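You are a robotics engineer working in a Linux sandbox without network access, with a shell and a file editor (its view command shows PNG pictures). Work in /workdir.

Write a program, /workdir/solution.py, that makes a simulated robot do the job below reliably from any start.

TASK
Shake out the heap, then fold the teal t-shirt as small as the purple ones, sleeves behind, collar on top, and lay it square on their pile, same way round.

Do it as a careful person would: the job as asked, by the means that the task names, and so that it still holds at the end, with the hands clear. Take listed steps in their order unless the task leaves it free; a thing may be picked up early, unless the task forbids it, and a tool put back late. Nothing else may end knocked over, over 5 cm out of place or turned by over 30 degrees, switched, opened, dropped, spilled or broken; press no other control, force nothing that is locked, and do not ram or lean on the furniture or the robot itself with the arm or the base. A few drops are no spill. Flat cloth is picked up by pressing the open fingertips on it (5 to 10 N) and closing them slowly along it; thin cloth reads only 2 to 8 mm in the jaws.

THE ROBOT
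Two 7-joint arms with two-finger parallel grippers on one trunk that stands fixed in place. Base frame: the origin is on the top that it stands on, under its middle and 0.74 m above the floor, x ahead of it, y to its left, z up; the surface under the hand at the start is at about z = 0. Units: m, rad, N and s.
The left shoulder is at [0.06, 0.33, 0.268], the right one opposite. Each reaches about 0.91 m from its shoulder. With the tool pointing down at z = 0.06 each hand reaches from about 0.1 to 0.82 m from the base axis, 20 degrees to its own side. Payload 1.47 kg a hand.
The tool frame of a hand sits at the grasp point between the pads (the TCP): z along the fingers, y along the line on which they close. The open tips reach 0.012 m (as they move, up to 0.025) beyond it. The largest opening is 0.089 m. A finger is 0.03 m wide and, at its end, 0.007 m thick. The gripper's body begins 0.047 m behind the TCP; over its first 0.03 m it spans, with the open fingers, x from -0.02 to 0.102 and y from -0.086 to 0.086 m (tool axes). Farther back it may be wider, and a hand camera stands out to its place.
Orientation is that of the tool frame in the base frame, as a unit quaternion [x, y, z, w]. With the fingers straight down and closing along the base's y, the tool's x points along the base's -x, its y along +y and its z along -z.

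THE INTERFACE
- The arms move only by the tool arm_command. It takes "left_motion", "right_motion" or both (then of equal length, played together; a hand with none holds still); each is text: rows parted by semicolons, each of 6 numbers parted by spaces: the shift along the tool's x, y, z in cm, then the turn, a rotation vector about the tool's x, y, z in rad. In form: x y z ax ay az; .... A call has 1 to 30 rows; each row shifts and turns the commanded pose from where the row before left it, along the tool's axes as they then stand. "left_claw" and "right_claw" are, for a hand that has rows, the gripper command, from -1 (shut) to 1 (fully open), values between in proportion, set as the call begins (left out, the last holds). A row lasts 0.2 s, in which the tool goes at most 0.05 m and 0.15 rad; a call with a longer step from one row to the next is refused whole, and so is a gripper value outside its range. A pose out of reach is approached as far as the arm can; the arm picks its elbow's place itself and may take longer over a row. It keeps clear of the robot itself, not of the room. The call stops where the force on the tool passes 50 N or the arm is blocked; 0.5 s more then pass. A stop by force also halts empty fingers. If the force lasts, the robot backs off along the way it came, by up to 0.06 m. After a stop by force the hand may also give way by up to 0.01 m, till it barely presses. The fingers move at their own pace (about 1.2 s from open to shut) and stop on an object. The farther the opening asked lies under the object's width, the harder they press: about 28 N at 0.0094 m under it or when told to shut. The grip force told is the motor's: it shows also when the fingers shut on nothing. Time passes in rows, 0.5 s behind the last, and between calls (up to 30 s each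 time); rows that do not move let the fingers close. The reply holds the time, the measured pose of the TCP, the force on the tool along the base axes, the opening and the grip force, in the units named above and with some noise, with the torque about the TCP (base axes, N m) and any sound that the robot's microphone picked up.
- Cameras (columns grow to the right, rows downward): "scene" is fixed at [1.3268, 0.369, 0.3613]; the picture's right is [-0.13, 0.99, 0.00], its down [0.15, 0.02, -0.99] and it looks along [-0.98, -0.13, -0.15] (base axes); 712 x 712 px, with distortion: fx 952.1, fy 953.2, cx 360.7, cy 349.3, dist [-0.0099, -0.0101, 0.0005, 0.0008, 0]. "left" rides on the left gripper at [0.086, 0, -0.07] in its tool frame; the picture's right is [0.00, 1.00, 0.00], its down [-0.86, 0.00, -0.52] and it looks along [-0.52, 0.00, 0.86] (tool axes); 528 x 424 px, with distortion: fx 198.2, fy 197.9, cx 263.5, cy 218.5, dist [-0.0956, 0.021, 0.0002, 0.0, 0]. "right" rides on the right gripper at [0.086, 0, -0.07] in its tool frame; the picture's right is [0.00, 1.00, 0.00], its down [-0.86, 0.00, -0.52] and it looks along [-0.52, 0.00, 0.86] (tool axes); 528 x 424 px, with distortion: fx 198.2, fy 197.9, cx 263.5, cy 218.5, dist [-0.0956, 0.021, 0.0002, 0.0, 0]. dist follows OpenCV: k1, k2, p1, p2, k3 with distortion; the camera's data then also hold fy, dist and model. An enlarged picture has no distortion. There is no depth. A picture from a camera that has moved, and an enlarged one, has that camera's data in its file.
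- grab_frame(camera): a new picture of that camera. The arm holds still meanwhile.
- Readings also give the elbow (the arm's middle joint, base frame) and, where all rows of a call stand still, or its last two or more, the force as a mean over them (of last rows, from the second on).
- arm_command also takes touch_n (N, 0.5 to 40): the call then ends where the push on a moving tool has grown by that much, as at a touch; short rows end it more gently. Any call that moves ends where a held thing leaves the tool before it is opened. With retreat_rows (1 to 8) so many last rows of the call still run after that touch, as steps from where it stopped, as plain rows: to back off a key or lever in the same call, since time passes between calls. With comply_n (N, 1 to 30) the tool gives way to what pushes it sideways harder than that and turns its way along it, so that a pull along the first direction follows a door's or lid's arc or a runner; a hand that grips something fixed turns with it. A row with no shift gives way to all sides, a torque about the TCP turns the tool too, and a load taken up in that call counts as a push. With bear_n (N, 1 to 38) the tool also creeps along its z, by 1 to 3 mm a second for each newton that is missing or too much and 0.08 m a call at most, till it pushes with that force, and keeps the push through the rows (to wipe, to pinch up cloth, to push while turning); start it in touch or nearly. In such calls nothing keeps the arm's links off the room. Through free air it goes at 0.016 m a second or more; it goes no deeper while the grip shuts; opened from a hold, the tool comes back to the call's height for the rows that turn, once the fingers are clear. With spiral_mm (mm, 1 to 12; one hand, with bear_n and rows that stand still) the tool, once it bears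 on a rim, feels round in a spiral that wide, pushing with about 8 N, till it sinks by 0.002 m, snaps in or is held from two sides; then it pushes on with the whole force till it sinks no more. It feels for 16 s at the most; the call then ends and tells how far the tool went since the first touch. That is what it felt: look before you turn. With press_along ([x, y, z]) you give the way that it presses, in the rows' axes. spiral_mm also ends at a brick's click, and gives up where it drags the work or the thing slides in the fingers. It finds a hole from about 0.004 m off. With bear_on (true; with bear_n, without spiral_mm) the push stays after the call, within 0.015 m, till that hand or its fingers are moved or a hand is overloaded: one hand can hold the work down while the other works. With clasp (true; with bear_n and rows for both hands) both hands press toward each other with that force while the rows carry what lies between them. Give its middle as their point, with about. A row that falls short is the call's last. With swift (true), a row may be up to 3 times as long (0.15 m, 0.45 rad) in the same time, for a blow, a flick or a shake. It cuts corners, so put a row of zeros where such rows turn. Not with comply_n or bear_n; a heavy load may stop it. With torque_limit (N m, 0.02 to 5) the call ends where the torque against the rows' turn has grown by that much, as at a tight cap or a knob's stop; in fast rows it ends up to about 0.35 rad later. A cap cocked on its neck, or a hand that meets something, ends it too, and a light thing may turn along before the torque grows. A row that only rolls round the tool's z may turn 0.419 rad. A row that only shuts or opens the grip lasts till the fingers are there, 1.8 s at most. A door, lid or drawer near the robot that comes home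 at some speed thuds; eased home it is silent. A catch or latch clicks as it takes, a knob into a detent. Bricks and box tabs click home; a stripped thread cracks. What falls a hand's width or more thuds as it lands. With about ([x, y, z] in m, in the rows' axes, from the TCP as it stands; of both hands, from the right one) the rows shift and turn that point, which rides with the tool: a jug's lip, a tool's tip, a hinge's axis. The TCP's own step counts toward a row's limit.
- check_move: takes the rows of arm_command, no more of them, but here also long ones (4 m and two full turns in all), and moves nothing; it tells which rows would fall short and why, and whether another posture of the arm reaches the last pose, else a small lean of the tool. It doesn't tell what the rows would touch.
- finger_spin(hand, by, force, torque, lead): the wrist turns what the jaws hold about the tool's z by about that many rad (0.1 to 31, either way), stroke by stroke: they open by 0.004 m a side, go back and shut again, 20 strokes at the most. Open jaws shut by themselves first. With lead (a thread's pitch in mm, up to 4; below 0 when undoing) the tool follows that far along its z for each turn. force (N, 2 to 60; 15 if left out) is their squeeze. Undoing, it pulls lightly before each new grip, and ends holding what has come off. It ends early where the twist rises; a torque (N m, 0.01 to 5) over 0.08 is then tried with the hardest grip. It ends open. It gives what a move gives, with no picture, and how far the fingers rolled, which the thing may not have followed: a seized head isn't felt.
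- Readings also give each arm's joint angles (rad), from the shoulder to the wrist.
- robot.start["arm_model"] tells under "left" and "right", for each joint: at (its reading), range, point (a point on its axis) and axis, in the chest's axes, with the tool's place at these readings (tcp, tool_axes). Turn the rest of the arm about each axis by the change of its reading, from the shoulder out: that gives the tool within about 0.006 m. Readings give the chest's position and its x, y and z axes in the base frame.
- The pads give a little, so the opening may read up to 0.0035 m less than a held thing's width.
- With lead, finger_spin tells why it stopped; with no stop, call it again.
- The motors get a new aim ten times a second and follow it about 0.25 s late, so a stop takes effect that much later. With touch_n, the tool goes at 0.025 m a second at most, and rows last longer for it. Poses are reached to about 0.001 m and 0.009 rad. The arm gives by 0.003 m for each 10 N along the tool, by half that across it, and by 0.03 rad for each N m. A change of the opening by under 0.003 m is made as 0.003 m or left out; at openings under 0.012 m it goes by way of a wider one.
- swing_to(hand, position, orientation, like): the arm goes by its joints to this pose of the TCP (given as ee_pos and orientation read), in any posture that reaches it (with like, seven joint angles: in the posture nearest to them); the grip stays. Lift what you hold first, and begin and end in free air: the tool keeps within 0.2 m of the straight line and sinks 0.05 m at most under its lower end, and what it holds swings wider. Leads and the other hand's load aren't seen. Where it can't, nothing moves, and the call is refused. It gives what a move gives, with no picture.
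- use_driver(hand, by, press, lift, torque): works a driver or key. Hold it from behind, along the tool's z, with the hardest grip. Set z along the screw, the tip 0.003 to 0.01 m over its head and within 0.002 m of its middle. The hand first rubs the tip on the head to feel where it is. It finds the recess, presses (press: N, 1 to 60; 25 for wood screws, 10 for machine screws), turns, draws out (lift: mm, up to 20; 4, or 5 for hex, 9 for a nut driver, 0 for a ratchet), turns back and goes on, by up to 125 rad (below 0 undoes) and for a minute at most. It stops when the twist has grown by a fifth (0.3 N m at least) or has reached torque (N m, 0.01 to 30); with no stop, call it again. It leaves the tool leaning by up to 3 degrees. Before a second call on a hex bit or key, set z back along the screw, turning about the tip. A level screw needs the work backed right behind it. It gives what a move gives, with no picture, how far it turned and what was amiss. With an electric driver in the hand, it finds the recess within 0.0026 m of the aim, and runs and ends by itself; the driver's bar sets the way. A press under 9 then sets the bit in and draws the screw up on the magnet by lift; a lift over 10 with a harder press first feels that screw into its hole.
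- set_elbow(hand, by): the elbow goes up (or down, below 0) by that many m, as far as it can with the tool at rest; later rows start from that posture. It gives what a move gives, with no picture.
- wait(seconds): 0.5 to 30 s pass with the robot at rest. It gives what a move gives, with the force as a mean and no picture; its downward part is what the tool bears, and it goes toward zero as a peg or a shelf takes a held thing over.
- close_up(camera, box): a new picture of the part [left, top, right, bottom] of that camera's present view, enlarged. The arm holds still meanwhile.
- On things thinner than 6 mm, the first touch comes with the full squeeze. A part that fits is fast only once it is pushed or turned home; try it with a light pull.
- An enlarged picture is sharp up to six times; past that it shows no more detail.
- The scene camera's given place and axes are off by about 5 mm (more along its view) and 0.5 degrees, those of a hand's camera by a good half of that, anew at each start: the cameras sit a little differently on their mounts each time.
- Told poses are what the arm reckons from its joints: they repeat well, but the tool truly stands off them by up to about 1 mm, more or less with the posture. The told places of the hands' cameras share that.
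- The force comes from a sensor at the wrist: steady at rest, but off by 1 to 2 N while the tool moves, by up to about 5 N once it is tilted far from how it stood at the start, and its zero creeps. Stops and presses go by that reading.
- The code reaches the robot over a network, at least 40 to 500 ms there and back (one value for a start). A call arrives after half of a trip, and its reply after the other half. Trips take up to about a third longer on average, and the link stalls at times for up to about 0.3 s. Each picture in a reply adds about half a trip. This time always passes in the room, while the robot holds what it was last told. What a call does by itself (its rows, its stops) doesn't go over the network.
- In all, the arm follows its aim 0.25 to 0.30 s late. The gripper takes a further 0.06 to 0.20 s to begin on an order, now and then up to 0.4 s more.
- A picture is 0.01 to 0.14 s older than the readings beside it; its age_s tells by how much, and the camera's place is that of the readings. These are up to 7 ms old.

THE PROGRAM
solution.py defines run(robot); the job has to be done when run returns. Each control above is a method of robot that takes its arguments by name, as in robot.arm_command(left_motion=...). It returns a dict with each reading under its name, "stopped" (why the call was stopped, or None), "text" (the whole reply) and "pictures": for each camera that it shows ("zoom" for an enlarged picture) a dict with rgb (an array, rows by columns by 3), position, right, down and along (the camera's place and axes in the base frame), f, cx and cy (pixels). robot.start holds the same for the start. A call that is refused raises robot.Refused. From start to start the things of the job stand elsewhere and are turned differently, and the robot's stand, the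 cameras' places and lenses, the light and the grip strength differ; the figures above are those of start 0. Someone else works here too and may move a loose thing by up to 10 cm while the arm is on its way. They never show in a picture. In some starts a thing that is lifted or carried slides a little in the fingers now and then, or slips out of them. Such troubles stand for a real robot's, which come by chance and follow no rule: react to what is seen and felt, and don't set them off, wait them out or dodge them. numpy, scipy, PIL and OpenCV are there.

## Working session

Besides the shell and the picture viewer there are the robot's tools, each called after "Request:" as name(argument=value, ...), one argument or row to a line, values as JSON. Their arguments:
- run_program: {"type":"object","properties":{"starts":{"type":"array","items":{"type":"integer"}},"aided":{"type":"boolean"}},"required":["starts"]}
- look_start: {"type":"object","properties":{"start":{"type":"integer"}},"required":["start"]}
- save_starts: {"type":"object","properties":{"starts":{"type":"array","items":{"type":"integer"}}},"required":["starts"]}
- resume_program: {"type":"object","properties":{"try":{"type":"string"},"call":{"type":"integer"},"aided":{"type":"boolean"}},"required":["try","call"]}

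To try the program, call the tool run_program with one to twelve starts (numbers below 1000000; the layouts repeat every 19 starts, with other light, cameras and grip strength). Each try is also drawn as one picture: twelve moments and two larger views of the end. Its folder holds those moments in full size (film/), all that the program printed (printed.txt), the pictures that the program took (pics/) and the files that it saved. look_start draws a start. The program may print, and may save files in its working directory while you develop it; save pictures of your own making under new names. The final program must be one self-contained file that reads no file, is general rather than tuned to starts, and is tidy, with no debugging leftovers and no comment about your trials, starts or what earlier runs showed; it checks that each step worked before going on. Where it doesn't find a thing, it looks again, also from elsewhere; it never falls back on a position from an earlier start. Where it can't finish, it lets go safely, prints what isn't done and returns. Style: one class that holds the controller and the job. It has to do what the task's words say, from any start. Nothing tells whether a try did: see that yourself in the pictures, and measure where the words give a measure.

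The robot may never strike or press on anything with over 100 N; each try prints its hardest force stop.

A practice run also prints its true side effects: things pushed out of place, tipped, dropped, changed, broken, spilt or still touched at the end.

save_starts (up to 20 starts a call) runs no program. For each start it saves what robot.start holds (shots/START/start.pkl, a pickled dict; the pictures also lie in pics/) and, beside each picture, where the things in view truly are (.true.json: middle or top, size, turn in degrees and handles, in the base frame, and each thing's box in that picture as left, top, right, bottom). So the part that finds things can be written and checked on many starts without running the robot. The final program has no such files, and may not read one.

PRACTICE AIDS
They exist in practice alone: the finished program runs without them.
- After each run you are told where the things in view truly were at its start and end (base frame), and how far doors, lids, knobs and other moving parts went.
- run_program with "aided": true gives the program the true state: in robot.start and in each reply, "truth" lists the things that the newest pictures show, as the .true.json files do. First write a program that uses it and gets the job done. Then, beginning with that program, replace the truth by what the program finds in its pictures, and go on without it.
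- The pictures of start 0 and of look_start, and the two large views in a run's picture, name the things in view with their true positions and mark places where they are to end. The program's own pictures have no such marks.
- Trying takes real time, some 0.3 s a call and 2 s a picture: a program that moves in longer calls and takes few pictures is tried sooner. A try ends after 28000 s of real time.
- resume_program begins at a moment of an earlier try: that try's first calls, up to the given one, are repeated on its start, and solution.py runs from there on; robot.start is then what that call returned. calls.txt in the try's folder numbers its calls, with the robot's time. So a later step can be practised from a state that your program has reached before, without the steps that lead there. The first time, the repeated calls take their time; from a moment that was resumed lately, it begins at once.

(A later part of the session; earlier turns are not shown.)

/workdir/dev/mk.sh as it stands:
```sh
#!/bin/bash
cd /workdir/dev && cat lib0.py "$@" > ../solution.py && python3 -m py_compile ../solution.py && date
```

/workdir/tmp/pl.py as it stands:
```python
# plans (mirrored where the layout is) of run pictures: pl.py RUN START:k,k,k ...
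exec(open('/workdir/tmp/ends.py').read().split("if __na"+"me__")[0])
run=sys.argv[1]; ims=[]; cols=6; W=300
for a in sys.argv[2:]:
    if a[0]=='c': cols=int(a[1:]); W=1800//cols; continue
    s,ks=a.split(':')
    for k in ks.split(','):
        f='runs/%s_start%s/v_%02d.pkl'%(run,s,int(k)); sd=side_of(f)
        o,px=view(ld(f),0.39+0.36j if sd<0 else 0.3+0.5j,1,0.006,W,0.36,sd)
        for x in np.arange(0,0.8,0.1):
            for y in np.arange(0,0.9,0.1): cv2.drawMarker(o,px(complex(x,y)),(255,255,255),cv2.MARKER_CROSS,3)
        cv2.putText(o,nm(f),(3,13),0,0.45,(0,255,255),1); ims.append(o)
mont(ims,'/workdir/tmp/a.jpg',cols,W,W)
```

```bash
cd /workdir; python3 tmp/pl.py 036 245:8,9,10,11,12,13,19,20,21,22,23,24 264:15,16,17,18 226:9,10
```

```text
(no output)
```

View /workdir/tmp/a.jpg

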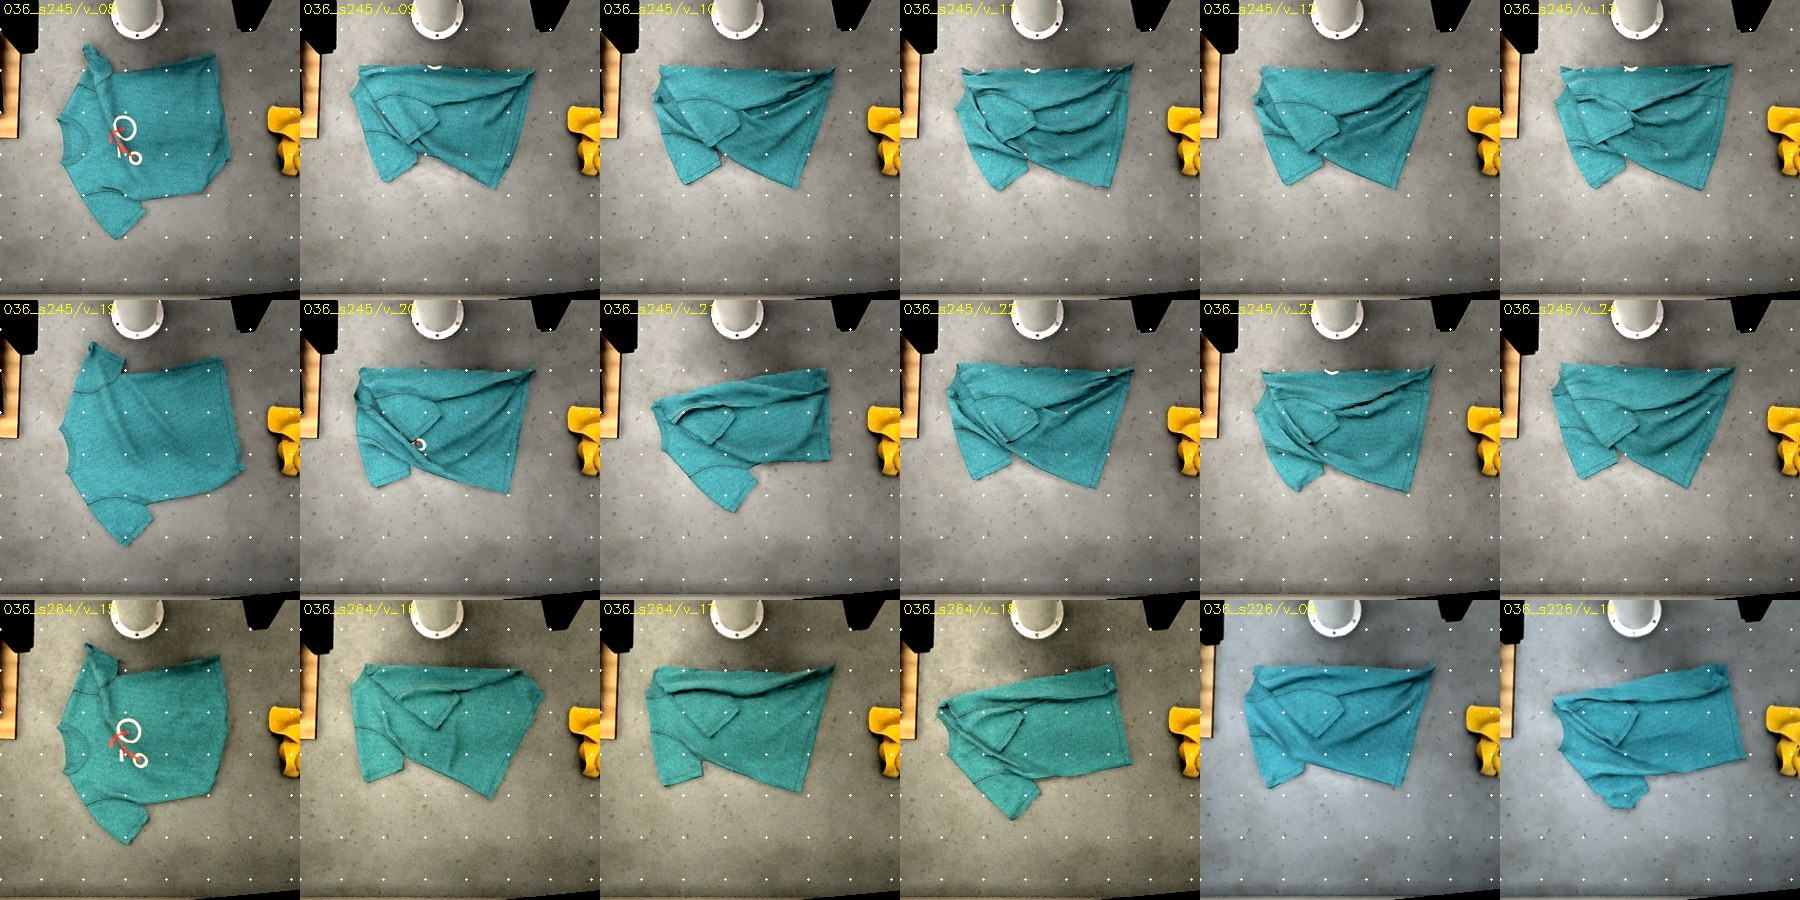

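```bash
cd /workdir; for s in 63 66; do grep -o -E "t=[0-9.]+/[0-9]+" runs/036_start$s/log.txt | awk -F'[=/]' '{if($2>=n){printf "%d:%d ",$2,$3; n+=80}}'; echo; done; grep -o -E "t=[0-9.]+/[0-9]+" runs/035_start51/log.txt | awk -F'[=/]' '{if($2>=n){printf "%d:%d ",$2,$3; n+=80}}'; echo; awk '/PIC v_09/,/PIC v_10/' runs/036_start245/log.txt | cut -c1-120 | grep -v "^=" ; awk '/PIC v_16/,/PIC v_17/' runs/036_start264/log.txt | cut -c1-120 | grep -v "^="
```

```text
3:3 81:425 160:1005 241:1454 320:1976 400:2365 482:2926 560:3222 640:3528 720:3855 800:4706 
3:3 81:503 160:1009 240:1418 321:1845 400:2286 483:2813 560:3162 640:3440 720:3785 800:4634 
3:3 80:427 160:803 241:1154 320:1513 402:1845 482:2216 560:2557 643:2898 720:3149 801:3430 
  #92 PIC v_09 right 
> spread [{1:G((0.271,0.129) in78) 0:G((0.477,0.449) in151)} 0.390 [(0.220,0.160) 92]] {tuck:False}
> pinch [{1:[(0.271,0.129,0.033 y-12 l0@0) (0.212,0.977)] 0:[(0.477,0.449,0.033 y61 l0@0) (-0.876,0.483)]}] 
  #93 t=176.6/1013 swi r p=[ 0.477 -0.45   0.133] F=[ 0.  -0.1 -0.1] w=0.0888 e=[ 0.11 -0.35  0.56] q=[-0.2  0.  -0.1  2
  #94 t=179.0/1016 swi l p=[ 0.271 -0.13   0.132] F=[ 0.1  0.6 -0.5] w=0.0244 e=[0.11 0.22 0.54] q=[ 1.1  0.2  0.   2.  
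  #95 t=180.4/1019 arm l p=[ 0.271 -0.129  0.034] F=[ 0.1  0.  -0.3] w=0.0356 e=[0.14 0.18 0.51] q=[ 1.1  0.4  0.   2.1 
  #95 t=180.4/1019 arm r p=[ 0.477 -0.449  0.033] F=[ 0.   0.1 -0.1] w=0.0360 e=[ 0.18 -0.36  0.54] q=[-0.2  0.2 -0.1  2
  #96 t=181.7/1030 arm l p=[ 0.272 -0.13   0.026] F=[-0.6  0.8  3.5] w=0.0356 e=[0.14 0.18 0.51] q=[ 1.1  0.4  0.   2.1 
  #97 t=183.3/1046 arm l p=[ 0.276 -0.147  0.027] F=[-0.1  1.2  6.4] w=0.0036 e=[0.14 0.17 0.5 ] q=[ 1.1  0.5  0.   2.  
  #98 t=184.6/1059 arm r p=[ 0.478 -0.45   0.027] F=[-1.4  0.6  5.5] w=0.0364 e=[ 0.18 -0.36  0.54] q=[-0.2  0.3 -0.1  2
  #99 t=186.2/1073 arm r p=[ 0.463 -0.458  0.027] F=[-0.3  1.6  6.8] w=0.0024 e=[ 0.18 -0.36  0.54] q=[-0.2  0.2 -0.1  2
  #100 t=189.3/1100 arm l p=[ 0.481 -0.107  0.514] F=[ 0.3  0.1 -1.3] w=0.0032 e=[0.11 0.27 0.56] q=[ 0.8  0.1  0.   1.4
  #100 t=189.3/1100 arm r p=[ 0.479 -0.498  0.515] F=[ 0.4  0.2 -0.5] w=0.0024 e=[ 0.1  -0.35  0.56] q=[-0.2 -0.  -0.1  
  #101 t=191.7/1120 arm l p=[ 0.479 -0.107  0.517] F=[-0.1  0.3 -0.3] w=0.0032 e=[0.11 0.28 0.56] q=[ 0.8  0.1  0.   1.4
  #101 t=191.7/1120 arm r p=[ 0.478 -0.498  0.517] F=[-0.2  0.4 -0.1] w=0.0024 e=[ 0.1  -0.35  0.56] q=[-0.2 -0.  -0.1  
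  #102 t=194.2/1136 arm l p=[ 0.635 -0.16   0.369] F=[ 0.   0.3 -0.5] w=0.0032 e=[0.2  0.21 0.5 ] q=[ 0.7  0.5 -0.1  1.3
  #102 t=194.2/1136 arm r p=[ 0.634 -0.55   0.369] F=[-0.2  0.4 -0.3] w=0.0024 e=[ 0.19 -0.37  0.53] q=[-0.3  0.3 -0.1  
  #103 t=198.4/1168 arm l p=[ 0.221 -0.161  0.035] F=[0.3 0.  0.5] w=0.0032 e=[0.13 0.17 0.51] q=[1.1 0.4 0.1 2.1 0.  0.
  #103 t=198.4/1168 arm r p=[ 0.207 -0.551  0.035] F=[0.  0.9 0.1] w=0.0024 e=[ 0.07 -0.36  0.56] q=[-0.5 -0.1 -0.5  2.7
  #104 t=199.7/1178 arm l p=[ 0.221 -0.161  0.033] F=[0.1 0.3 0.1] w=0.0252 e=[0.13 0.17 0.51] q=[1.1 0.4 0.1 2.1 0.  0.
  #104 t=199.7/1178 arm r p=[ 0.207 -0.551  0.035] F=[-0.3  0.5  0.1] w=0.0252 e=[ 0.07 -0.36  0.56] q=[-0.5 -0.1 -0.5  
  #105 t=200.5/1184 arm l p=[ 0.222 -0.14   0.038] F=[0.1 0.  0. ] w=0.0252 e=[0.13 0.19 0.52] q=[1.1 0.4 0.1 2.2 0.  0.
  #105 t=200.5/1184 arm r p=[ 0.206 -0.576  0.039] F=[0.  0.2 0. ] w=0.0252 e=[ 0.08 -0.37  0.56] q=[-0.5 -0.  -0.5  2.7
  #106 t=201.6/1191 arm l p=[ 0.224 -0.138  0.123] F=[ 0.3 -0.1 -0.3] w=0.0252 e=[0.1  0.23 0.54] q=[1.1 0.2 0.1 2.1 0. 
  #106 t=201.6/1191 arm r p=[ 0.213 -0.586  0.124] F=[-0.2  0.2  0.1] w=0.0252 e=[ 0.03 -0.34  0.56] q=[-0.5 -0.2 -0.5  
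  #107 t=203.6/1194 swi l p=[0.4   0.101 0.35 ] F=[-0.2  0.4 -0.5] w=0.0252 e=[0.04 0.33 0.57] q=[ 0.4 -0.2  0.2  1.9  0
  #108 t=206.3/1198 swi r p=[ 0.36  -0.36   0.451] F=[ 0.   0.4 -0.1] w=0.0252 e=[-0.08 -0.33  0.53] q=[-0.  -0.7 -0.   
  #109 t=208.0/1200 arm r p=[ 0.36  -0.36   0.451] F=[ 0.   0.4 -0.1] w=0.0884 e=[-0.08 -0.33  0.53] q=[-0.  -0.7 -0.   
  #110 PIC v_10 right 
  #200 PIC v_16 right 
> spread [{1:G((0.258,0.124) in67) 0:G((0.498,0.442) in153)} 0.390 [(0.220,0.160) 92]] {tuck:False}
> pinch [{1:[(0.258,0.124,0.033 y-23 l0@0) (0.389,0.921)] 0:[(0.498,0.442,0.033 y-117 l0@0) (-0.890,0.457)]}] 
  #201 t=363.0/1844 swi r p=[ 0.498 -0.441  0.133] F=[-0.2 -0.2 -0.1] w=0.0890 e=[ 0.13 -0.35  0.56] q=[-0.2  0.1 -0.   
  #202 t=365.6/1847 swi l p=[ 0.258 -0.124  0.132] F=[ 0.4  0.2 -0.2] w=0.0253 e=[0.1  0.23 0.54] q=[ 1.2  0.2 -0.1  2.1
  #203 t=367.1/1852 arm l p=[ 0.258 -0.123  0.033] F=[ 0.4 -0.2  0.1] w=0.0358 e=[0.12 0.18 0.52] q=[ 1.2  0.4 -0.   2.1
  #203 t=367.1/1852 arm r p=[ 0.498 -0.442  0.033] F=[-0.2  0.1  0. ] w=0.0355 e=[ 0.19 -0.36  0.53] q=[-0.3  0.3  0.   
  #204 t=368.4/1861 arm l p=[ 0.259 -0.124  0.027] F=[-0.6  0.6  4.4] w=0.0365 e=[0.12 0.18 0.52] q=[ 1.2  0.4 -0.   2.1
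  #205 t=370.0/1873 arm l p=[ 0.265 -0.141  0.027] F=[-0.7  2.1  7.1] w=0.0000 e=[0.13 0.17 0.51] q=[ 1.2  0.5 -0.   2.1
  #206 t=372.2/1888 arm l p=[ 0.265 -0.141  0.028] F=[-0.4  0.6  0.5] w=0.0358 e=[0.12 0.17 0.51] q=[ 1.2  0.5 -0.   2.1
  #207 t=373.4/1896 arm l p=[ 0.266 -0.14   0.078] F=[0.  0.4 0.2] w=0.0358 e=[0.12 0.19 0.53] q=[ 1.2  0.3 -0.   2.1  0
  #208 t=374.9/1904 arm l p=[ 0.262 -0.133  0.033] F=[ 0.1 -0.1 -0.3] w=0.0358 e=[0.12 0.18 0.51] q=[ 1.2  0.4 -0.   2.1
  #209 t=376.1/1912 arm l p=[ 0.263 -0.135  0.027] F=[0.1 0.4 5.9] w=0.0365 e=[0.12 0.17 0.51] q=[ 1.2  0.4 -0.   2.1  0
  #210 t=377.9/1927 arm l p=[ 0.27  -0.152  0.028] F=[-0.5  1.6  8.3] w=0.0035 e=[0.13 0.16 0.5 ] q=[ 1.2  0.5 -0.   2. 
  #211 t=379.1/1939 arm r p=[ 0.499 -0.442  0.027] F=[-1.1  0.8  5. ] w=0.0358 e=[ 0.19 -0.37  0.53] q=[-0.3  0.3  0.   
  #212 t=380.8/1956 arm r p=[ 0.485 -0.45   0.027] F=[0.8 1.6 6.4] w=0.0026 e=[ 0.18 -0.37  0.54] q=[-0.3  0.3  0.   2.4
  #213 t=383.8/1997 arm l p=[ 0.482 -0.107  0.513] F=[ 0.3 -1.1 -1.1] w=0.0032 e=[0.11 0.27 0.56] q=[ 0.9  0.1 -0.1  1.4
  #213 t=383.8/1997 arm r p=[ 0.48  -0.495  0.514] F=[ 0.2  0.1 -0.9] w=0.0026 e=[ 0.1  -0.35  0.56] q=[-0.3 -0.  -0.1  
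  #214 t=386.2/2023 arm l p=[ 0.48  -0.107  0.516] F=[ 0.3  0.  -0.7] w=0.0032 e=[0.11 0.28 0.56] q=[ 0.8  0.1 -0.   1.4
  #214 t=386.2/2023 arm r p=[ 0.481 -0.495  0.517] F=[ 0.   0.2 -0.2] w=0.0026 e=[ 0.1  -0.35  0.56] q=[-0.3 -0.  -0.1  
  #215 t=388.0/2038 arm l p=[ 0.642 -0.16   0.368] F=[ 0.3 -0.3 -0.4] w=0.0032 e=[0.19 0.2  0.5 ] q=[ 0.8  0.5 -0.1  1.3
  #215 t=388.0/2038 arm r p=[ 0.64  -0.551  0.369] F=[-0.1  0.1 -0.4] w=0.0026 e=[ 0.19 -0.37  0.53] q=[-0.3  0.3 -0.1  
  #216 t=392.3/2080 arm l p=[ 0.221 -0.158  0.036] F=[ 0.3 -0.4  0.3] w=0.0032 e=[0.12 0.17 0.51] q=[1.2 0.4 0.  2.1 0.1
  #216 t=392.3/2080 arm r p=[ 0.209 -0.551  0.035] F=[0.  0.3 0.1] w=0.0026 e=[ 0.07 -0.36  0.56] q=[-0.5 -0.1 -0.4  2.7
  #217 t=393.7/2092 arm l p=[ 0.221 -0.158  0.035] F=[-0.2 -0.3 -0.2] w=0.0253 e=[0.12 0.17 0.51] q=[1.2 0.4 0.  2.1 0.1
  #217 t=393.7/2092 arm r p=[ 0.209 -0.551  0.035] F=[ 0.   0.1 -0.3] w=0.0253 e=[ 0.07 -0.36  0.56] q=[-0.5 -0.1 -0.4  
  #218 t=394.7/2099 arm l p=[ 0.222 -0.138  0.04 ] F=[0.1 0.  0.1] w=0.0253 e=[0.11 0.19 0.52] q=[1.2 0.4 0.  2.2 0.1 0.
  #218 t=394.7/2099 arm r p=[ 0.208 -0.576  0.039] F=[ 0.   0.1 -0.1] w=0.0253 e=[ 0.08 -0.37  0.56] q=[-0.6 -0.  -0.5  
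  #219 t=396.5/2108 arm l p=[ 0.225 -0.136  0.124] F=[ 0.3  0.1 -0.4] w=0.0253 e=[0.1  0.23 0.55] q=[1.2 0.2 0.  2.1 0.1
  #219 t=396.5/2108 arm r p=[ 0.216 -0.587  0.124] F=[-0.1  0.3 -0.2] w=0.0253 e=[ 0.03 -0.34  0.56] q=[-0.6 -0.2 -0.5  
  #220 t=398.5/2110 swi l p=[0.4   0.101 0.35 ] F=[ 0.6 -0.1 -0.2] w=0.0253 e=[0.04 0.33 0.57] q=[ 0.4 -0.2  0.2  1.9  0
  #221 t=401.0/2113 swi r p=[ 0.36  -0.359  0.451] F=[-0.1 -0.3 -0.1] w=0.0253 e=[-0.08 -0.33  0.53] q=[-0.  -0.7 -0.   
  #222 t=402.9/2114 arm r p=[ 0.36  -0.36   0.451] F=[ 0.  -0.4 -0.2] w=0.0890 e=[-0.08 -0.33  0.53] q=[-0.  -0.7 -0.   
  #223 PIC v_17 right 
```

```bash
cd /workdir/w; cat mk.sh; wc -l a_head.py b_move.py c_see.py d_job.py; cat a_head.py
```

```text
#!/bin/bash
# ./mk.sh [exp.py]  -> dev build ; ./mk.sh final -> clean build
cd /workdir/w
cat a_head.py b_move.py c_see.py d_job.py > core.py
if [ "$1" = final ]; then cp core.py ../solution.py; else
cat core.py tail.py $1 > ../solution.py
cat >> ../solution.py <<'EOT'
def run(robot):
    try:
        f = ShirtFolder(Spy(robot)); main(f)
    except Exception:
        if DRY: raise
        log(traceback.format_exc())
EOT
fi
python3 -m py_compile ../solution.py && date
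  105 a_head.py
  169 b_move.py
  278 c_see.py
  378 d_job.py
  930 total
"""Shakes out a t-shirt, folds it and lays it on the pile of folded ones.

Points on the table are complex numbers x + iy. Points of the shirt are complex too:
the real part runs from the hem to the collar, the imaginary part across.
"""
from collections import namedtuple
from contextlib import suppress

import cv2
import numpy as np
from scipy.ndimage import binary_fill_holes, map_coordinates
from scipy.optimize import minimize
from scipy.spatial.transform import Rotation

# A hand: place, height, the side its camera stands on, and where the fingers lean to (rad).
Pose = namedtuple("Pose", "xy z yaw lean", defaults=(0j,))
# A picture redrawn from straight above, and the mask of one thing in it.
Plan = namedtuple("Plan", "rgb mask seen points")
# The shirt's pattern laid on the table; what lies beyond the crease is turned over.
Fit = namedtuple("Fit", "origin axis normal offset score", defaults=(1, 1, 0))
# A place on the shirt's edge, and the way from there into the cloth.
Grip = namedtuple("Grip", "xy inward")
# A folded shirt: its middle, the way from its collar to its crease, its length + i width, and where its print lies.
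Packet = namedtuple("Packet", "middle way size picture")
# Where the work is done: the main hand's view, the two ends of its trail, and for each way of spreading the shirt
# the place where the helping hand lets go and the direction from there to the main hand (degrees).
Site = namedtuple("Site", "view trail ends side turn fold")

MAIN, AID = 0, 1                    # the arm on the side of the free table, and the other one
BASE = (0.06 + 0.33j, 0.06 - 0.33j)
SHOULDER_Z, WRIST, ARM = 0.268, 0.247, 0.635
MAX_OPENING = 0.089
PINCH = 0.036                       # opening with which an edge is taken
EMPTY, FIRM = 0.0007, 0.0015        # shut fingers hold nothing below the one reading, enough above the other
TOUCH_Z = 0.033                     # the fingertips are just clear of flat cloth
FAR = 0.85                          # farthest pinch from an arm's base

PARK = (Pose(0.25 + 0.75j, 0.35, 1.1), Pose(0.4 - 0.1j, 0.35, 0.6))
SCOOP = 0.12                        # tilt that puts the outer finger lowest, so that it gets under an edge
APART = (0.21, -0.14)               # how hands that work side by side lean apart
VIEWS = ((AID, 0.35 + 0.03j), (MAIN, 0.12 + 0.75j), (AID, 0.38 - 0.35j))
AT_EDGE = Site(0.32 + 0.5j, (0.38 + 0.78j, 0.35 + 0.3j),
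               (0.28 + 0.29j, 121), (0.17 + 0.255j, 112), (0.26 + 0.28j, 120), (0.32 + 0.315j, 140))
AT_WALL = Site(0.36 + 0.36j, (0.56 + 0.58j, 0.31 + 0.16j),
               (0.23 + 0.115j, 90), (0.16 + 0.21j, 85), (0.22 + 0.16j, 92), (0.29 + 0.16j, 115))
PILE_Z = 0.051
BOARD = 0.155 + 0.135j              # half the board's length and width
WIDTH = 0.164
LAST_REDO, LAST_STEP = 1600, 2400   # seconds after which no more is taken off the pile, and no more is begun

CELL, CORNER, CELLS = 0.002, -0.3 - 0.6j, (560, 850)
GREY = (1, 1, 0.945)                # the table's colour

HALF = np.array([0, 0.158j, 0.25 + 0.158j, 0.222 + 0.195j, 0.31 + 0.246j, 0.365 + 0.16j, 0.43 + 0.053j,
                 0.414 + 0.03j, 0.41])
PATTERN = np.r_[HALF, HALF[-2:0:-1].conj()]
OUTLINE = np.concatenate([np.linspace(a, b, int(abs(b - a) / 0.015) + 1, endpoint=False)
                          for a, b in zip(PATTERN, np.roll(PATTERN, -1))])
MIDDLE = 0.215
HEM, ARMPIT, CUFF, TIP, SEAM, NECK = HALF[1:7]
SHOULDER, NEAR_NECK = SEAM + (NECK - SEAM) * np.array([0.53, 0.85])
FAR_TOP = OUTLINE[(OUTLINE.real > 0.2) & (OUTLINE.imag > -0.06)]
FAR_FOOT = OUTLINE[(OUTLINE.real < 0.1) & (OUTLINE.imag > 0.04)]


def cis(angle):
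    return np.exp(1j * angle)


def deg(angle):
    return np.radians(angle)


def unit(z):
    return z / max(abs(z), 1e-9)


def along(z, direction):
    return (z * np.conj(direction)).real


def on_side(point, side):
    return complex(point.real, side * point.imag)


def wrap(angle, period=2 * np.pi):
    return (angle + period / 2) % period - period / 2


class ShirtFolder:
    """The controller of both arms and the job that they do."""

    def __init__(self, robot):
        self.robot, self.reply = robot, robot.start
        self.side = 1               # -1 mirrors the world, so that the free table is always at +y
        self.creases = None
        self.holding = set()
        self.last = None            # what was last done to open the shirt
        self.dragged_to = None
        self.tangles = 0            # how often the shirt has been found tangled since it last lay open
        self.site = AT_EDGE
        self.edge = None            # how far ahead the hands can work on the table
        self.pile = None
        self.undone = "was not found, or its pile was not"
```

```bash
cd /workdir/w; cat b_move.py
```

```text
    # ---------------------------------------------------------------- moving

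    def name(self, hand):
        return ("left", "right")[::self.side][hand]

    def read(self, hand, what):
        return self.reply[f"{self.name(hand)}_{what}"]

    def call(self, control, **arguments):
        self.reply = getattr(self.robot, control)(**arguments)
        if self.reply["stopped"]:
            raise RuntimeError(self.reply["stopped"])

    def tool(self, pose):
        """Position and rotation of the tool in the base frame."""
        tilt = Rotation.from_rotvec([self.side * pose.lean.imag, -pose.lean.real, 0])
        return (np.array([pose.xy.real, self.side * pose.xy.imag, pose.z]),
                tilt * Rotation.from_euler("xz", [np.pi, self.side * pose.yaw]))

    def pose(self, hand):
        """The measured pose; the last joint tells which way round the wrist is wound."""
        x, y, z = self.read(hand, "ee_pos")
        rotation = Rotation.from_quat(self.read(hand, "orientation"))
        fingers = rotation.apply([0, 0, 1])
        lean = unit(complex(fingers[0], self.side * fingers[1])) * np.arccos(np.clip(-fingers[2], -1, 1))
        pose = Pose(complex(x, self.side * y), z, 0.0, lean)
        yaw = self.side * (self.tool(pose)[1].inv() * rotation).as_rotvec()[2] * -1
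        wound = self.heading(hand, pose.xy) + (1, -1)[hand] * self.read(hand, "joint angles")[6]
        return pose._replace(yaw=wound + wrap(yaw - wound))

    def gap(self):
        return abs(self.pose(MAIN).xy - self.pose(AID).xy)

    @staticmethod
    def heading(hand, xy):
        return np.angle(xy - BASE[hand])

    @staticmethod
    def within_reach(hand, pose):
        """The pose, leaning out or in as much as the arm needs."""
        out, radius = unit(pose.xy - BASE[hand]), abs(pose.xy - BASE[hand])
        leans = pose.lean + out * np.arange(0, 1.4, 0.005) * (1 if radius > 0.4 else -0.4)
        wrists = abs(out * (radius - 0.02) - WRIST * leans * np.sinc(abs(leans) / np.pi))
        fine = (np.hypot(wrists, pose.z + WRIST * np.cos(abs(leans)) - SHOULDER_Z) < ARM) & (wrists > 0.2)
        return pose._replace(lean=leans[np.argmax(fine) if fine.any() else -1])

    def rows(self, hand, poses):
        place, rotation = np.array(self.read(hand, "ee_pos")), Rotation.from_quat(self.read(hand, "orientation"))
        rows = []
        for target, turned in map(self.tool, poses):
            rows.append(np.r_[100 * rotation.inv().apply(target - place), (rotation.inv() * turned).as_rotvec()])
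            place, rotation = target, turned
        return ";".join(" ".join(f"{value:.4f}" for value in row) for row in rows)

    def play(self, paths, opening=None, **options):
        """Plays one pose a row, for one hand or both."""
        for first in range(0, len(next(iter(paths.values()))), 30):
            arguments = {f"{self.name(h)}_motion": self.rows(h, path[first:first + 30]) for h, path in paths.items()}
            if opening is not None:
                arguments.update({f"{self.name(h)}_claw": 2 * opening / MAX_OPENING - 1 for h in paths})
            self.call("arm_command", **arguments, **options)
        if any(self.read(h, "width") < EMPTY for h in self.holding):
            raise RuntimeError("the cloth slipped out of the fingers")

    def steps(self, hand, start, end, count):
        return [self.within_reach(hand, Pose(*(a + (b - a) * k / count for a, b in zip(start, end))))
                for k in range(1, count + 1)]

    @staticmethod
    def stride(a, b):
        """The length of a row from one pose to the next; a turn counts as a third of its angle."""
        return max(np.hypot(abs(b.xy - a.xy), b.z - a.z), np.hypot(b.yaw - a.yaw, abs(b.lean - a.lean)) / 3)

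    def move(self, *stations, pace=0.045, **options):
        """Moves through stations, each a pose for every hand that moves, by at most pace a row."""
        last = {h: self.pose(h) for h in stations[0]}
        paths = {h: [] for h in last}
        for station in stations:
            for count in range(1, 200):
                parts = {h: self.steps(h, last[h], station[h], count) for h in last}
                if all(self.stride(a, b) <= pace for h in last for a, b in zip([last[h]] + parts[h], parts[h])):
                    break
            for h in last:
                paths[h] += parts[h]
                last[h] = parts[h][-1]
        self.play(paths, swift=pace > 0.045, **options)
        for h, goal in last.items():
            if np.hypot(abs(self.pose(h).xy - goal.xy), self.pose(h).z - goal.z) > 0.025:
                raise RuntimeError(f"the {self.name(h)} hand did not get there")

    def swing(self, hand, pose, elbow=0.0):
        """Brings an empty hand to a pose with the arm in a plain posture, the elbow turned outward by elbow."""
        position, rotation = self.tool(self.within_reach(hand, pose))
        heading, sign = self.heading(hand, pose.xy), (1, -1)[hand]
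        like = [elbow - sign * heading, -0.5, -elbow, 2.1, 0, 1.3, sign * (pose.yaw - heading)]
        arguments = dict(hand=self.name(hand), position=position.tolist(), orientation=rotation.as_quat().tolist(),
                         like=[float(q) for q in like])
        for other in (hand, 1 - hand):
            with suppress(self.robot.Refused):
                return self.call("swing_to", **arguments)
            if other not in self.holding:
                here = self.pose(other)
                self.move({other: here._replace(xy=here.xy + 0.08 * unit(PARK[other].xy - here.xy),
                                                z=here.z + (0.06 if here.z < 0.3 else -0.06))})
        return self.call("swing_to", **arguments)

    def park(self, hand):
        if abs(self.pose(hand).xy - PARK[hand].xy) > 0.02:
            self.swing(hand, PARK[hand])

    def pinch_pose(self, hand, xy, inward, spin=0.0):
        """The pose for taking an edge: the jaws are level and close along inward, if the arm can reach so."""
        heading = self.heading(hand, xy)
        spin += wrap(np.angle(inward) + np.pi / 2 - heading - spin, np.pi)
        lean = self.within_reach(hand, Pose(xy, TOUCH_Z, 0)).lean
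        if abs(lean) > 0.15:
            spin = np.clip(wrap(spin, np.pi), -0.5, 0.5)
        camera = cis(heading + spin)
        return Pose(xy + 0.012 * inward * abs(along(inward, camera)), TOUCH_Z, heading + spin,
                    camera * along(lean, camera) / max(np.cos(spin) ** 2, 0.25))

    def nip(self, hand, inward, opening):
        """Presses the inner finger on an edge and brings the outer one to it; tells whether they hold cloth."""
        down = Rotation.from_quat(self.read(hand, "orientation")).inv().apply([0, 0, -1]).tolist()
        for _ in range(8):
            before = self.pose(hand)
            self.play({hand: [before] * 3}, bear_n=7, press_along=down)
            pose = self.pose(hand)
            if self.read(hand, "contact_force")[2] > 3 or before.z - pose.z < 0.003:
                break
        shift = 1j * cis(pose.yaw) * along(inward, 1j * cis(pose.yaw)) * opening / 2
        self.play({hand: [pose._replace(xy=pose.xy + k * shift) for k in (0.35, 0.7, 1, 1, 1)]}, 0,
                  bear_n=7, press_along=down)
        return self.read(hand, "width") > FIRM

    def pinch(self, spots, opening=PINCH, elbow=0.0):
        """Takes edges, given for each hand as a pose and the way into the cloth; a miss is tried again deeper."""
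        for h, (pose, _) in sorted(spots.items()):
            self.swing(h, pose._replace(xy=pose.xy - 0.1 * pose.lean, z=pose.z + 0.1), elbow * (h == MAIN))
        self.move({h: pose for h, (pose, _) in spots.items()}, pace=0.03, opening=opening)
        for h, (pose, inward) in spots.items():
            for deeper in (0.011, 0.024, None):
                if self.nip(h, inward, opening):
                    self.holding.add(h)
                    break
                self.play({h: [self.pose(h)]}, opening)
                if deeper is None:
                    raise RuntimeError("the fingers did not catch the cloth")
                again = pose._replace(xy=pose.xy + deeper * inward)
                self.move({h: self.pose(h)._replace(z=pose.z + 0.05)})
                self.move({h: again._replace(z=pose.z + 0.05)}, {h: again}, pace=0.02)

    def release(self, outward):
        """Lets go; each hand leaves outward, so that its inner finger lays the pinched edge flat."""
        poses = {h: self.pose(h) for h in outward}
        self.holding -= set(outward)
        self.play({h: [pose] for h, pose in poses.items()}, 0.025)
        with suppress(RuntimeError):            # a hand that is held up goes straight up from there
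            self.move({h: p._replace(xy=p.xy + outward[h], z=p.z + 0.004) for h, p in poses.items()})
        with suppress(RuntimeError):
            poses = {h: self.pose(h) for h in outward}
            self.move({h: p._replace(xy=p.xy - 0.05 * p.lean, z=p.z + 0.085) for h, p in poses.items()})

    def shake(self):
        poses = {h: self.pose(h) for h in self.holding}
        swings = ((0.05, -0.02), (-0.05, -0.02), (0.05, -0.02), (-0.05, -0.02), (0, 0))
        self.play({h: [p._replace(xy=p.xy + dx, z=p.z + dz) for dx, dz in swings] for h, p in poses.items()},
                  swift=True)
```

```bash
cd /workdir/w; cat c_see.py
```

```text
    # ---------------------------------------------------------------- seeing

    @staticmethod
    def balanced(rgb):
        """The picture without its colour cast, which the grey of the table tells."""
        pixels = rgb[::4, ::4].reshape(-1, 3) + 4.0
        casts = pixels / pixels[:, 1:2] / GREY
        grey = (abs(np.log(casts)).max(1) < 0.15) & (pixels[:, 1] > 40)
        return np.clip(rgb / (np.median(casts[grey], axis=0) if grey.any() else 1), 0, 255).astype(np.uint8)

    @staticmethod
    def is_teal(rgb):
        r, g, b = np.moveaxis(cv2.GaussianBlur(rgb, (0, 0), 0.8) + 4.0, -1, 0)
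        return (g > 1.25 * r) & (b > 1.15 * r) & (b < 1.3 * g) & (g > 20)

    def plan(self, picture, colour, z):
        """Redraws a picture on the level z and finds the largest thing of a colour."""
        i, j = np.indices(CELLS, np.float32)
        ray = np.stack([CORNER.real + CELL * i, self.side * (CORNER.imag + CELL * j), np.full(CELLS, z)], -1)
        x, y, depth = ((ray - picture["position"]) @ np.array([picture[k] for k in ("right", "down", "along")]).T).T
        x, y = (x / np.maximum(depth, 1e-3)).T, (y / np.maximum(depth, 1e-3)).T
        square = x * x + y * y
        k1, k2 = picture["dist"][:2] if picture.get("dist") is not None else (0, 0)
        bend = 1 + square * (k1 + square * k2)
        u = picture["cx"] + picture["f"] * x * bend
        v = picture["cy"] + picture.get("fy", picture["f"]) * y * bend
        rows, columns = picture["rgb"].shape[:2]
        seen = (square < 5) & (u >= 0) & (u <= columns - 1) & (v >= 0) & (v <= rows - 1)
        u, v = (np.where(seen, w, -9).astype(np.float32) for w in (u, v))
        rgb = cv2.remap(self.balanced(picture["rgb"]), u, v, cv2.INTER_LINEAR)
        mask = cv2.morphologyEx(colour(rgb).astype(np.uint8), cv2.MORPH_OPEN, np.ones((3, 3)))
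        count, labels, stats, _ = cv2.connectedComponentsWithStats(
            cv2.morphologyEx(mask, cv2.MORPH_CLOSE, np.ones((7, 7))))
        mask = binary_fill_holes(labels == 1 + np.argmax(stats[1:, 4])) if count > 1 else mask > 0
        return Plan(rgb, mask, seen, self.places(mask))

    @staticmethod
    def places(mask):
        return CORNER + CELL * (np.argwhere(mask) @ [1, 1j])

    @staticmethod
    def draw(polygons, corner, cell, shape):
        """The mask that these polygons cover."""
        image = np.zeros(shape, np.uint8)
        for polygon in polygons:
            z = (polygon - corner) / cell * 16
            cv2.fillPoly(image, [np.rint(np.c_[z.imag, z.real]).astype(np.int32)], 1, shift=4)
        return image > 0

    @staticmethod
    def layers(fit):
        """The outlines of the part before the crease and of the part turned over."""
        beyond = along(OUTLINE - MIDDLE, fit.normal) - fit.offset
        over = np.maximum(beyond, 0)
        parts = [OUTLINE - over * fit.normal, OUTLINE - (beyond + over) * fit.normal]
        return [fit.origin + fit.axis * part for part in parts[:1 + (over.max() > 0)]]

    def refine(self, plan, fit):
        """Shifts and turns the pattern, and its crease, till it covers the shirt best."""
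        low = np.maximum(np.argwhere(plan.mask).min(0) - 30, 0)
        high = np.argwhere(plan.mask).max(0) + 30
        mask = plan.mask[low[0]:high[0], low[1]:high[1]]
        corner, middle = CORNER + CELL * complex(*low), fit.origin + fit.axis * MIDDLE

        def varied(step):
            x, y, turn, swivel, shift = step
            axis = fit.axis * cis(0.06 * turn)
            return Fit(middle + 0.012 * complex(x, y) - axis * MIDDLE, axis, fit.normal * cis(0.06 * swivel),
                       fit.offset + 0.012 * shift, 0)

        def miss(step):
            drawn = self.draw(self.layers(varied(step)), corner, CELL, mask.shape)
            return np.count_nonzero(drawn ^ mask) / np.count_nonzero(drawn | mask)

        best = minimize(miss, np.zeros(5), method="Nelder-Mead",
                        options=dict(initial_simplex=np.eye(6, 5, -1), xatol=0.05, fatol=1e-3, maxfev=200))
        return varied(best.x)._replace(score=1 - best.fun)

    def fit_outline(self, plan, fit, outline):
        """Shifts and turns the pattern till most of these points of it lie on the shirt's edge."""
        mask = plan.mask.astype(np.uint8)
        distance = CELL * sum(cv2.distanceTransform(m, cv2.DIST_L2, 5) for m in (mask, 1 - mask)) - CELL / 2
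        centre = outline.mean()

        def varied(step):
            axis = fit.axis * cis(0.05 * step[2])
            return fit._replace(origin=fit.origin + (fit.axis - axis) * centre + 0.01 * complex(*step[:2]), axis=axis)

        def misses(step):
            cells = (varied(step).origin + varied(step).axis * outline - CORNER) / CELL
            miss = map_coordinates(distance, [cells.real, cells.imag], order=1, mode="nearest")
            return np.where(self.inside(CORNER + CELL * cells) < 0, np.minimum(miss, 0.01), miss)

        best = np.zeros(3)
        for scale in (0.03, 0.012, 0.005):
            best = minimize(lambda step: np.log1p((misses(step) / scale) ** 2).sum(), best, method="Nelder-Mead",
                            options=dict(initial_simplex=best + np.eye(4, 3, -1), xatol=0.02, fatol=0.01)).x
        return varied(best)._replace(score=np.mean(misses(best) < 0.012))

    def fit_creased(self, plan):
        """Where the pattern, folded once along a long side of the shirt's outline, covers it best."""
        cell, corner, shape = 0.008, -0.52 - 0.32j, (70, 80)
        grid = corner + cell * (np.moveaxis(np.indices(shape), 0, -1) @ [1, 1j])
        if self.creases is None:
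            fits, masks = [], []
            for normal in cis(deg(np.arange(0, 360, 6))):
                for offset in np.arange(0, along(OUTLINE - MIDDLE, normal).max(), 0.02):
                    fit = Fit(-offset - MIDDLE / normal, 1 / normal, normal, offset, 0)
                    centre = grid[self.draw(self.layers(fit), corner, cell, shape)].mean()
                    fits.append(fit._replace(origin=fit.origin - 1j * centre.imag))
                    masks.append(self.draw(self.layers(fits[-1]), corner, cell, shape).ravel())
            self.creases = fits, np.array(masks, np.float32)
        fits, masks = self.creases
        hull = cv2.convexHull(np.c_[plan.points.real, plan.points.imag].astype(np.float32))
        hull = cv2.approxPolyDP(hull, 0.015, True)[:, 0] @ [1, 1j]
        centre, found = plan.points.mean(), []
        for a, b in zip(hull, np.roll(hull, 1)):
            if abs(b - a) < 0.12:
                continue
            outward = unit(b - a) * 1j * np.sign(along(a - centre, (b - a) * 1j))
            foot = centre + outward * (along(a - centre, outward) - 0.006)
            mask = self.lookup(plan.mask, foot + outward * grid).ravel().astype(np.float32)
            both = masks @ mask
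            scores = both / (masks.sum(1) + mask.sum() - both)
            for k in np.argsort(-scores)[:2]:
                found.append(fits[k]._replace(origin=foot + outward * fits[k].origin, axis=outward * fits[k].axis,
                                              score=scores[k]))
        found = [self.refine(plan, fit) for fit in sorted(found, key=lambda f: -f.score)[:3]]
        return max(found, key=lambda f: f.score, default=Fit(centre, 1))

    @staticmethod
    def lookup(image, points):
        """The cells of a plan at these points."""
        z = (np.asarray(points) - CORNER) / CELL
        return image[np.clip(np.rint(z.real), 0, CELLS[0] - 1).astype(int),
                     np.clip(np.rint(z.imag), 0, CELLS[1] - 1).astype(int)]

    def print_area(self, plan):
        """How much of the picture printed on the shirt's front is in view."""
        inner = cv2.erode(plan.mask.astype(np.uint8), np.ones((9, 9))) > 0
        red = plan.rgb[..., 0].astype(float)
        return CELL ** 2 * np.count_nonzero(inner & ~self.is_teal(plan.rgb) & (red > 1.5 * np.median(red[plan.mask])))

    @staticmethod
    def is_purple(rgb):
        r, g, b = np.moveaxis(cv2.GaussianBlur(rgb, (0, 0), 0.8) + 4.0, -1, 0)
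        return (r > 1.05 * g) & (b > 1.15 * g) & (b > 0.8 * r)

    def look_from(self, hand, xy, z, colour, level):
        """A plan of the table round xy, taken by this hand from the height z."""
        heading = self.heading(hand, xy)
        self.swing(hand, Pose(xy, z, heading, deg(12) * cis(heading)), 0.3 * (hand == MAIN))
        if self.read(hand, "width") < 0.08:
            self.play({hand: [self.pose(hand)]}, MAX_OPENING)
        picture = self.robot.close_up(camera=self.name(hand), box=[70, 0, 460, 313])["pictures"]["zoom"]
        return self.plan(picture, colour, level)

    def search(self, first, z, colour, level):
        """Looks from one place after the other, with the idle arm out of the way, till a thing is in view."""
        for hand, xy in (first, (MAIN, self.site.view), *VIEWS):
            self.park(1 - hand)
            plan = self.look_from(hand, xy, z, colour, level)
            if np.count_nonzero(self.inside(plan.points) > 0.02) > 2000:
                return plan
        raise RuntimeError("a shirt is nowhere in view")

    def look(self):
        """A plan of the teal shirt on the table."""
        return self.search((MAIN, self.site.view), 0.45, self.is_teal, 0.006)

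    def look_on_pile(self):
        """A plan of the teal shirt on the pile."""
        return self.search((AID, self.pile.middle), 0.34, self.is_teal, PILE_Z + 0.016)

    def packet(self, plan, colour):
        """Measures a folded shirt; its print lies toward the crease."""
        middle, size, angle = cv2.minAreaRect(np.c_[plan.points.real, plan.points.imag].astype(np.float32))
        middle, way = complex(*middle), cis(deg(angle + 90 * (size[1] > size[0])))
        inner = np.add.outer(np.linspace(-0.4, 0.4, 60) * max(size), np.linspace(-0.38j, 0.38j, 50) * min(size))
        printed = inner[~self.lookup(colour(plan.rgb), middle + way * inner)]
        picture = printed.mean() if len(printed) > 30 else 0j
        turn = -1 if picture.real < 0 else 1
        return Packet(middle, turn * way, complex(max(size), min(size)), turn * picture)

    def collar(self, plan):
        """Where the dark seam round the collar lies, along and across the pile."""
        green = plan.rgb[..., 1]
        dark = np.clip(cv2.medianBlur(green, 7) - green.astype(float), -8, 8)
        dark *= cv2.erode(plan.mask.astype(np.uint8), np.ones((5, 5)))
        places = np.add.outer(np.arange(-0.11, -0.01, CELL / 2), 1j * np.arange(-0.06, 0.06, CELL)).ravel()
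        seams = np.add.outer(places, 0.052 * (cis(deg(np.linspace(-60, 60, 50))) - 1))
        return places[np.argmax(self.lookup(dark, self.pile.middle + self.pile.way * seams).sum(1))]

    def find_site(self):
        """Finds the side with the free table, and whether that ends ahead in an edge or at a wall."""
        heap = self.plan(self.robot.start["pictures"]["scene"], self.is_teal, 0.02).points
        self.side = -1 if self.side * heap.imag.sum() < 0 else 1
        self.park(AID)
        plan = self.look_from(MAIN, self.site.view, 0.45, self.is_teal, 0)
        ahead = np.arange(0.35, 0.78, CELL)
        lanes = np.add.outer(ahead, 1j * np.arange(0.25, 0.55, 0.005))
        rgb = np.ma.masked_array(self.lookup(plan.rgb, lanes) + 4.0)
        rgb[~self.lookup(plan.seen & ~plan.mask, lanes)] = np.ma.masked
        red, _, blue = np.ma.median(rgb, axis=1).T
        floor = (blue < 0.74 * red).filled(False)
        if floor.sum() > 25:
            self.site, self.edge = AT_EDGE, ahead[np.argmax(floor)] - 0.007
        else:
            steps = (abs(blue[10:] - blue[:-10]) * (ahead[10:] > 0.62)).filled(0)
            self.site, self.edge = AT_WALL, ahead[np.argmax(steps) + 5] - 0.115

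    def find_pile(self):
        """Measures the purple shirts from right above them."""
        xy = self.pile.middle if self.pile else VIEWS[0][1]
        for _ in range(3):
            plan = self.search((AID, xy), 0.34, self.is_purple, PILE_Z - 0.008)
            pile = self.packet(plan, self.is_purple)
            self.pile = pile._replace(middle=pile.middle - 0.004 * pile.way, size=pile.size + 0.016 + 0.012j)
            xy, before = self.pile.middle, xy
            if abs(xy - before) < 0.06 and self.pile.picture:
                return
        raise RuntimeError("the pile is not plain to see")

    def inside(self, xy):
        """How far these points lie from the table's edge."""
        return self.edge - np.real(xy)

    def beside_board(self, xy):
        """How far these points lie from the board that bears the pile."""
        local = (xy - self.pile.middle) / self.pile.way
        return np.maximum(abs(local.real) - BOARD.real, abs(local.imag) - BOARD.imag)

    def corner(self, plan, guess, outward, within=0.05):
        """The shirt's outermost point near a guess, or None."""
        points = plan.points[self.inside(plan.points) > 0.005]
        near = points[abs(points - guess) < within]
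        if not len(near):
            return None
        out = along(near, outward)
        tip = near[out > out.max() - 0.003].mean()
        return Grip(tip, unit(points[abs(points - tip) < 0.04].mean() - tip))

    def far_end(self, plan, origin):
        """The corner that lies farthest from origin."""
        end = plan.points[np.argmax(abs(plan.points - origin) * (self.inside(plan.points) > 0.005))]
        return self.corner(plan, end, unit(end - origin), 0.1)

    @staticmethod
    def covered(fit, point):
        """Whether the crease puts another part of the shirt over or under this point of it."""
        beyond = along(point - MIDDLE, fit.normal) - fit.offset
        image = point - 2 * beyond * fit.normal
        outline = np.c_[PATTERN.real, PATTERN.imag].astype(np.float32)
        return abs(beyond) > 0.045 and cv2.pointPolygonTest(outline, (image.real, image.imag), True) > -0.01

    def free_corner(self, plan, fit, point):
        """Where a hem corner or sleeve tip lies, or None if other cloth lies over or under it."""
        outward = unit(on_side(-1 + 1j if point.real < MIDDLE else 0.25 + 1j, np.sign(point.imag)))
        beyond = along(point - MIDDLE, fit.normal) - fit.offset
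        if self.covered(fit, point):
            return None
        if abs(beyond) <= 0.045:
            outward = unit(outward - along(outward, fit.normal) * fit.normal)
        elif beyond > 0:
            outward -= 2 * along(outward, fit.normal) * fit.normal
        return self.corner(plan, fit.origin + fit.axis * (point - 2 * max(beyond, 0) * fit.normal), fit.axis * outward)

    def border(self, plan, start, outward, within=0.3):
        """The shirt's last point on the way outward from start."""
        way = start + outward * np.arange(0, within, CELL / 2)
        covered = way[self.lookup(plan.mask, way)]
        return covered[-1] if len(covered) else start

    def edge_grip(self, plan, fit, point, outward):
        """The shirt's edge where the pattern has it at this point."""
        xy = self.border(plan, fit.origin + fit.axis * (point - 0.06 * outward), fit.axis * outward, 0.1)
        return Grip(xy, -fit.axis * outward)
```

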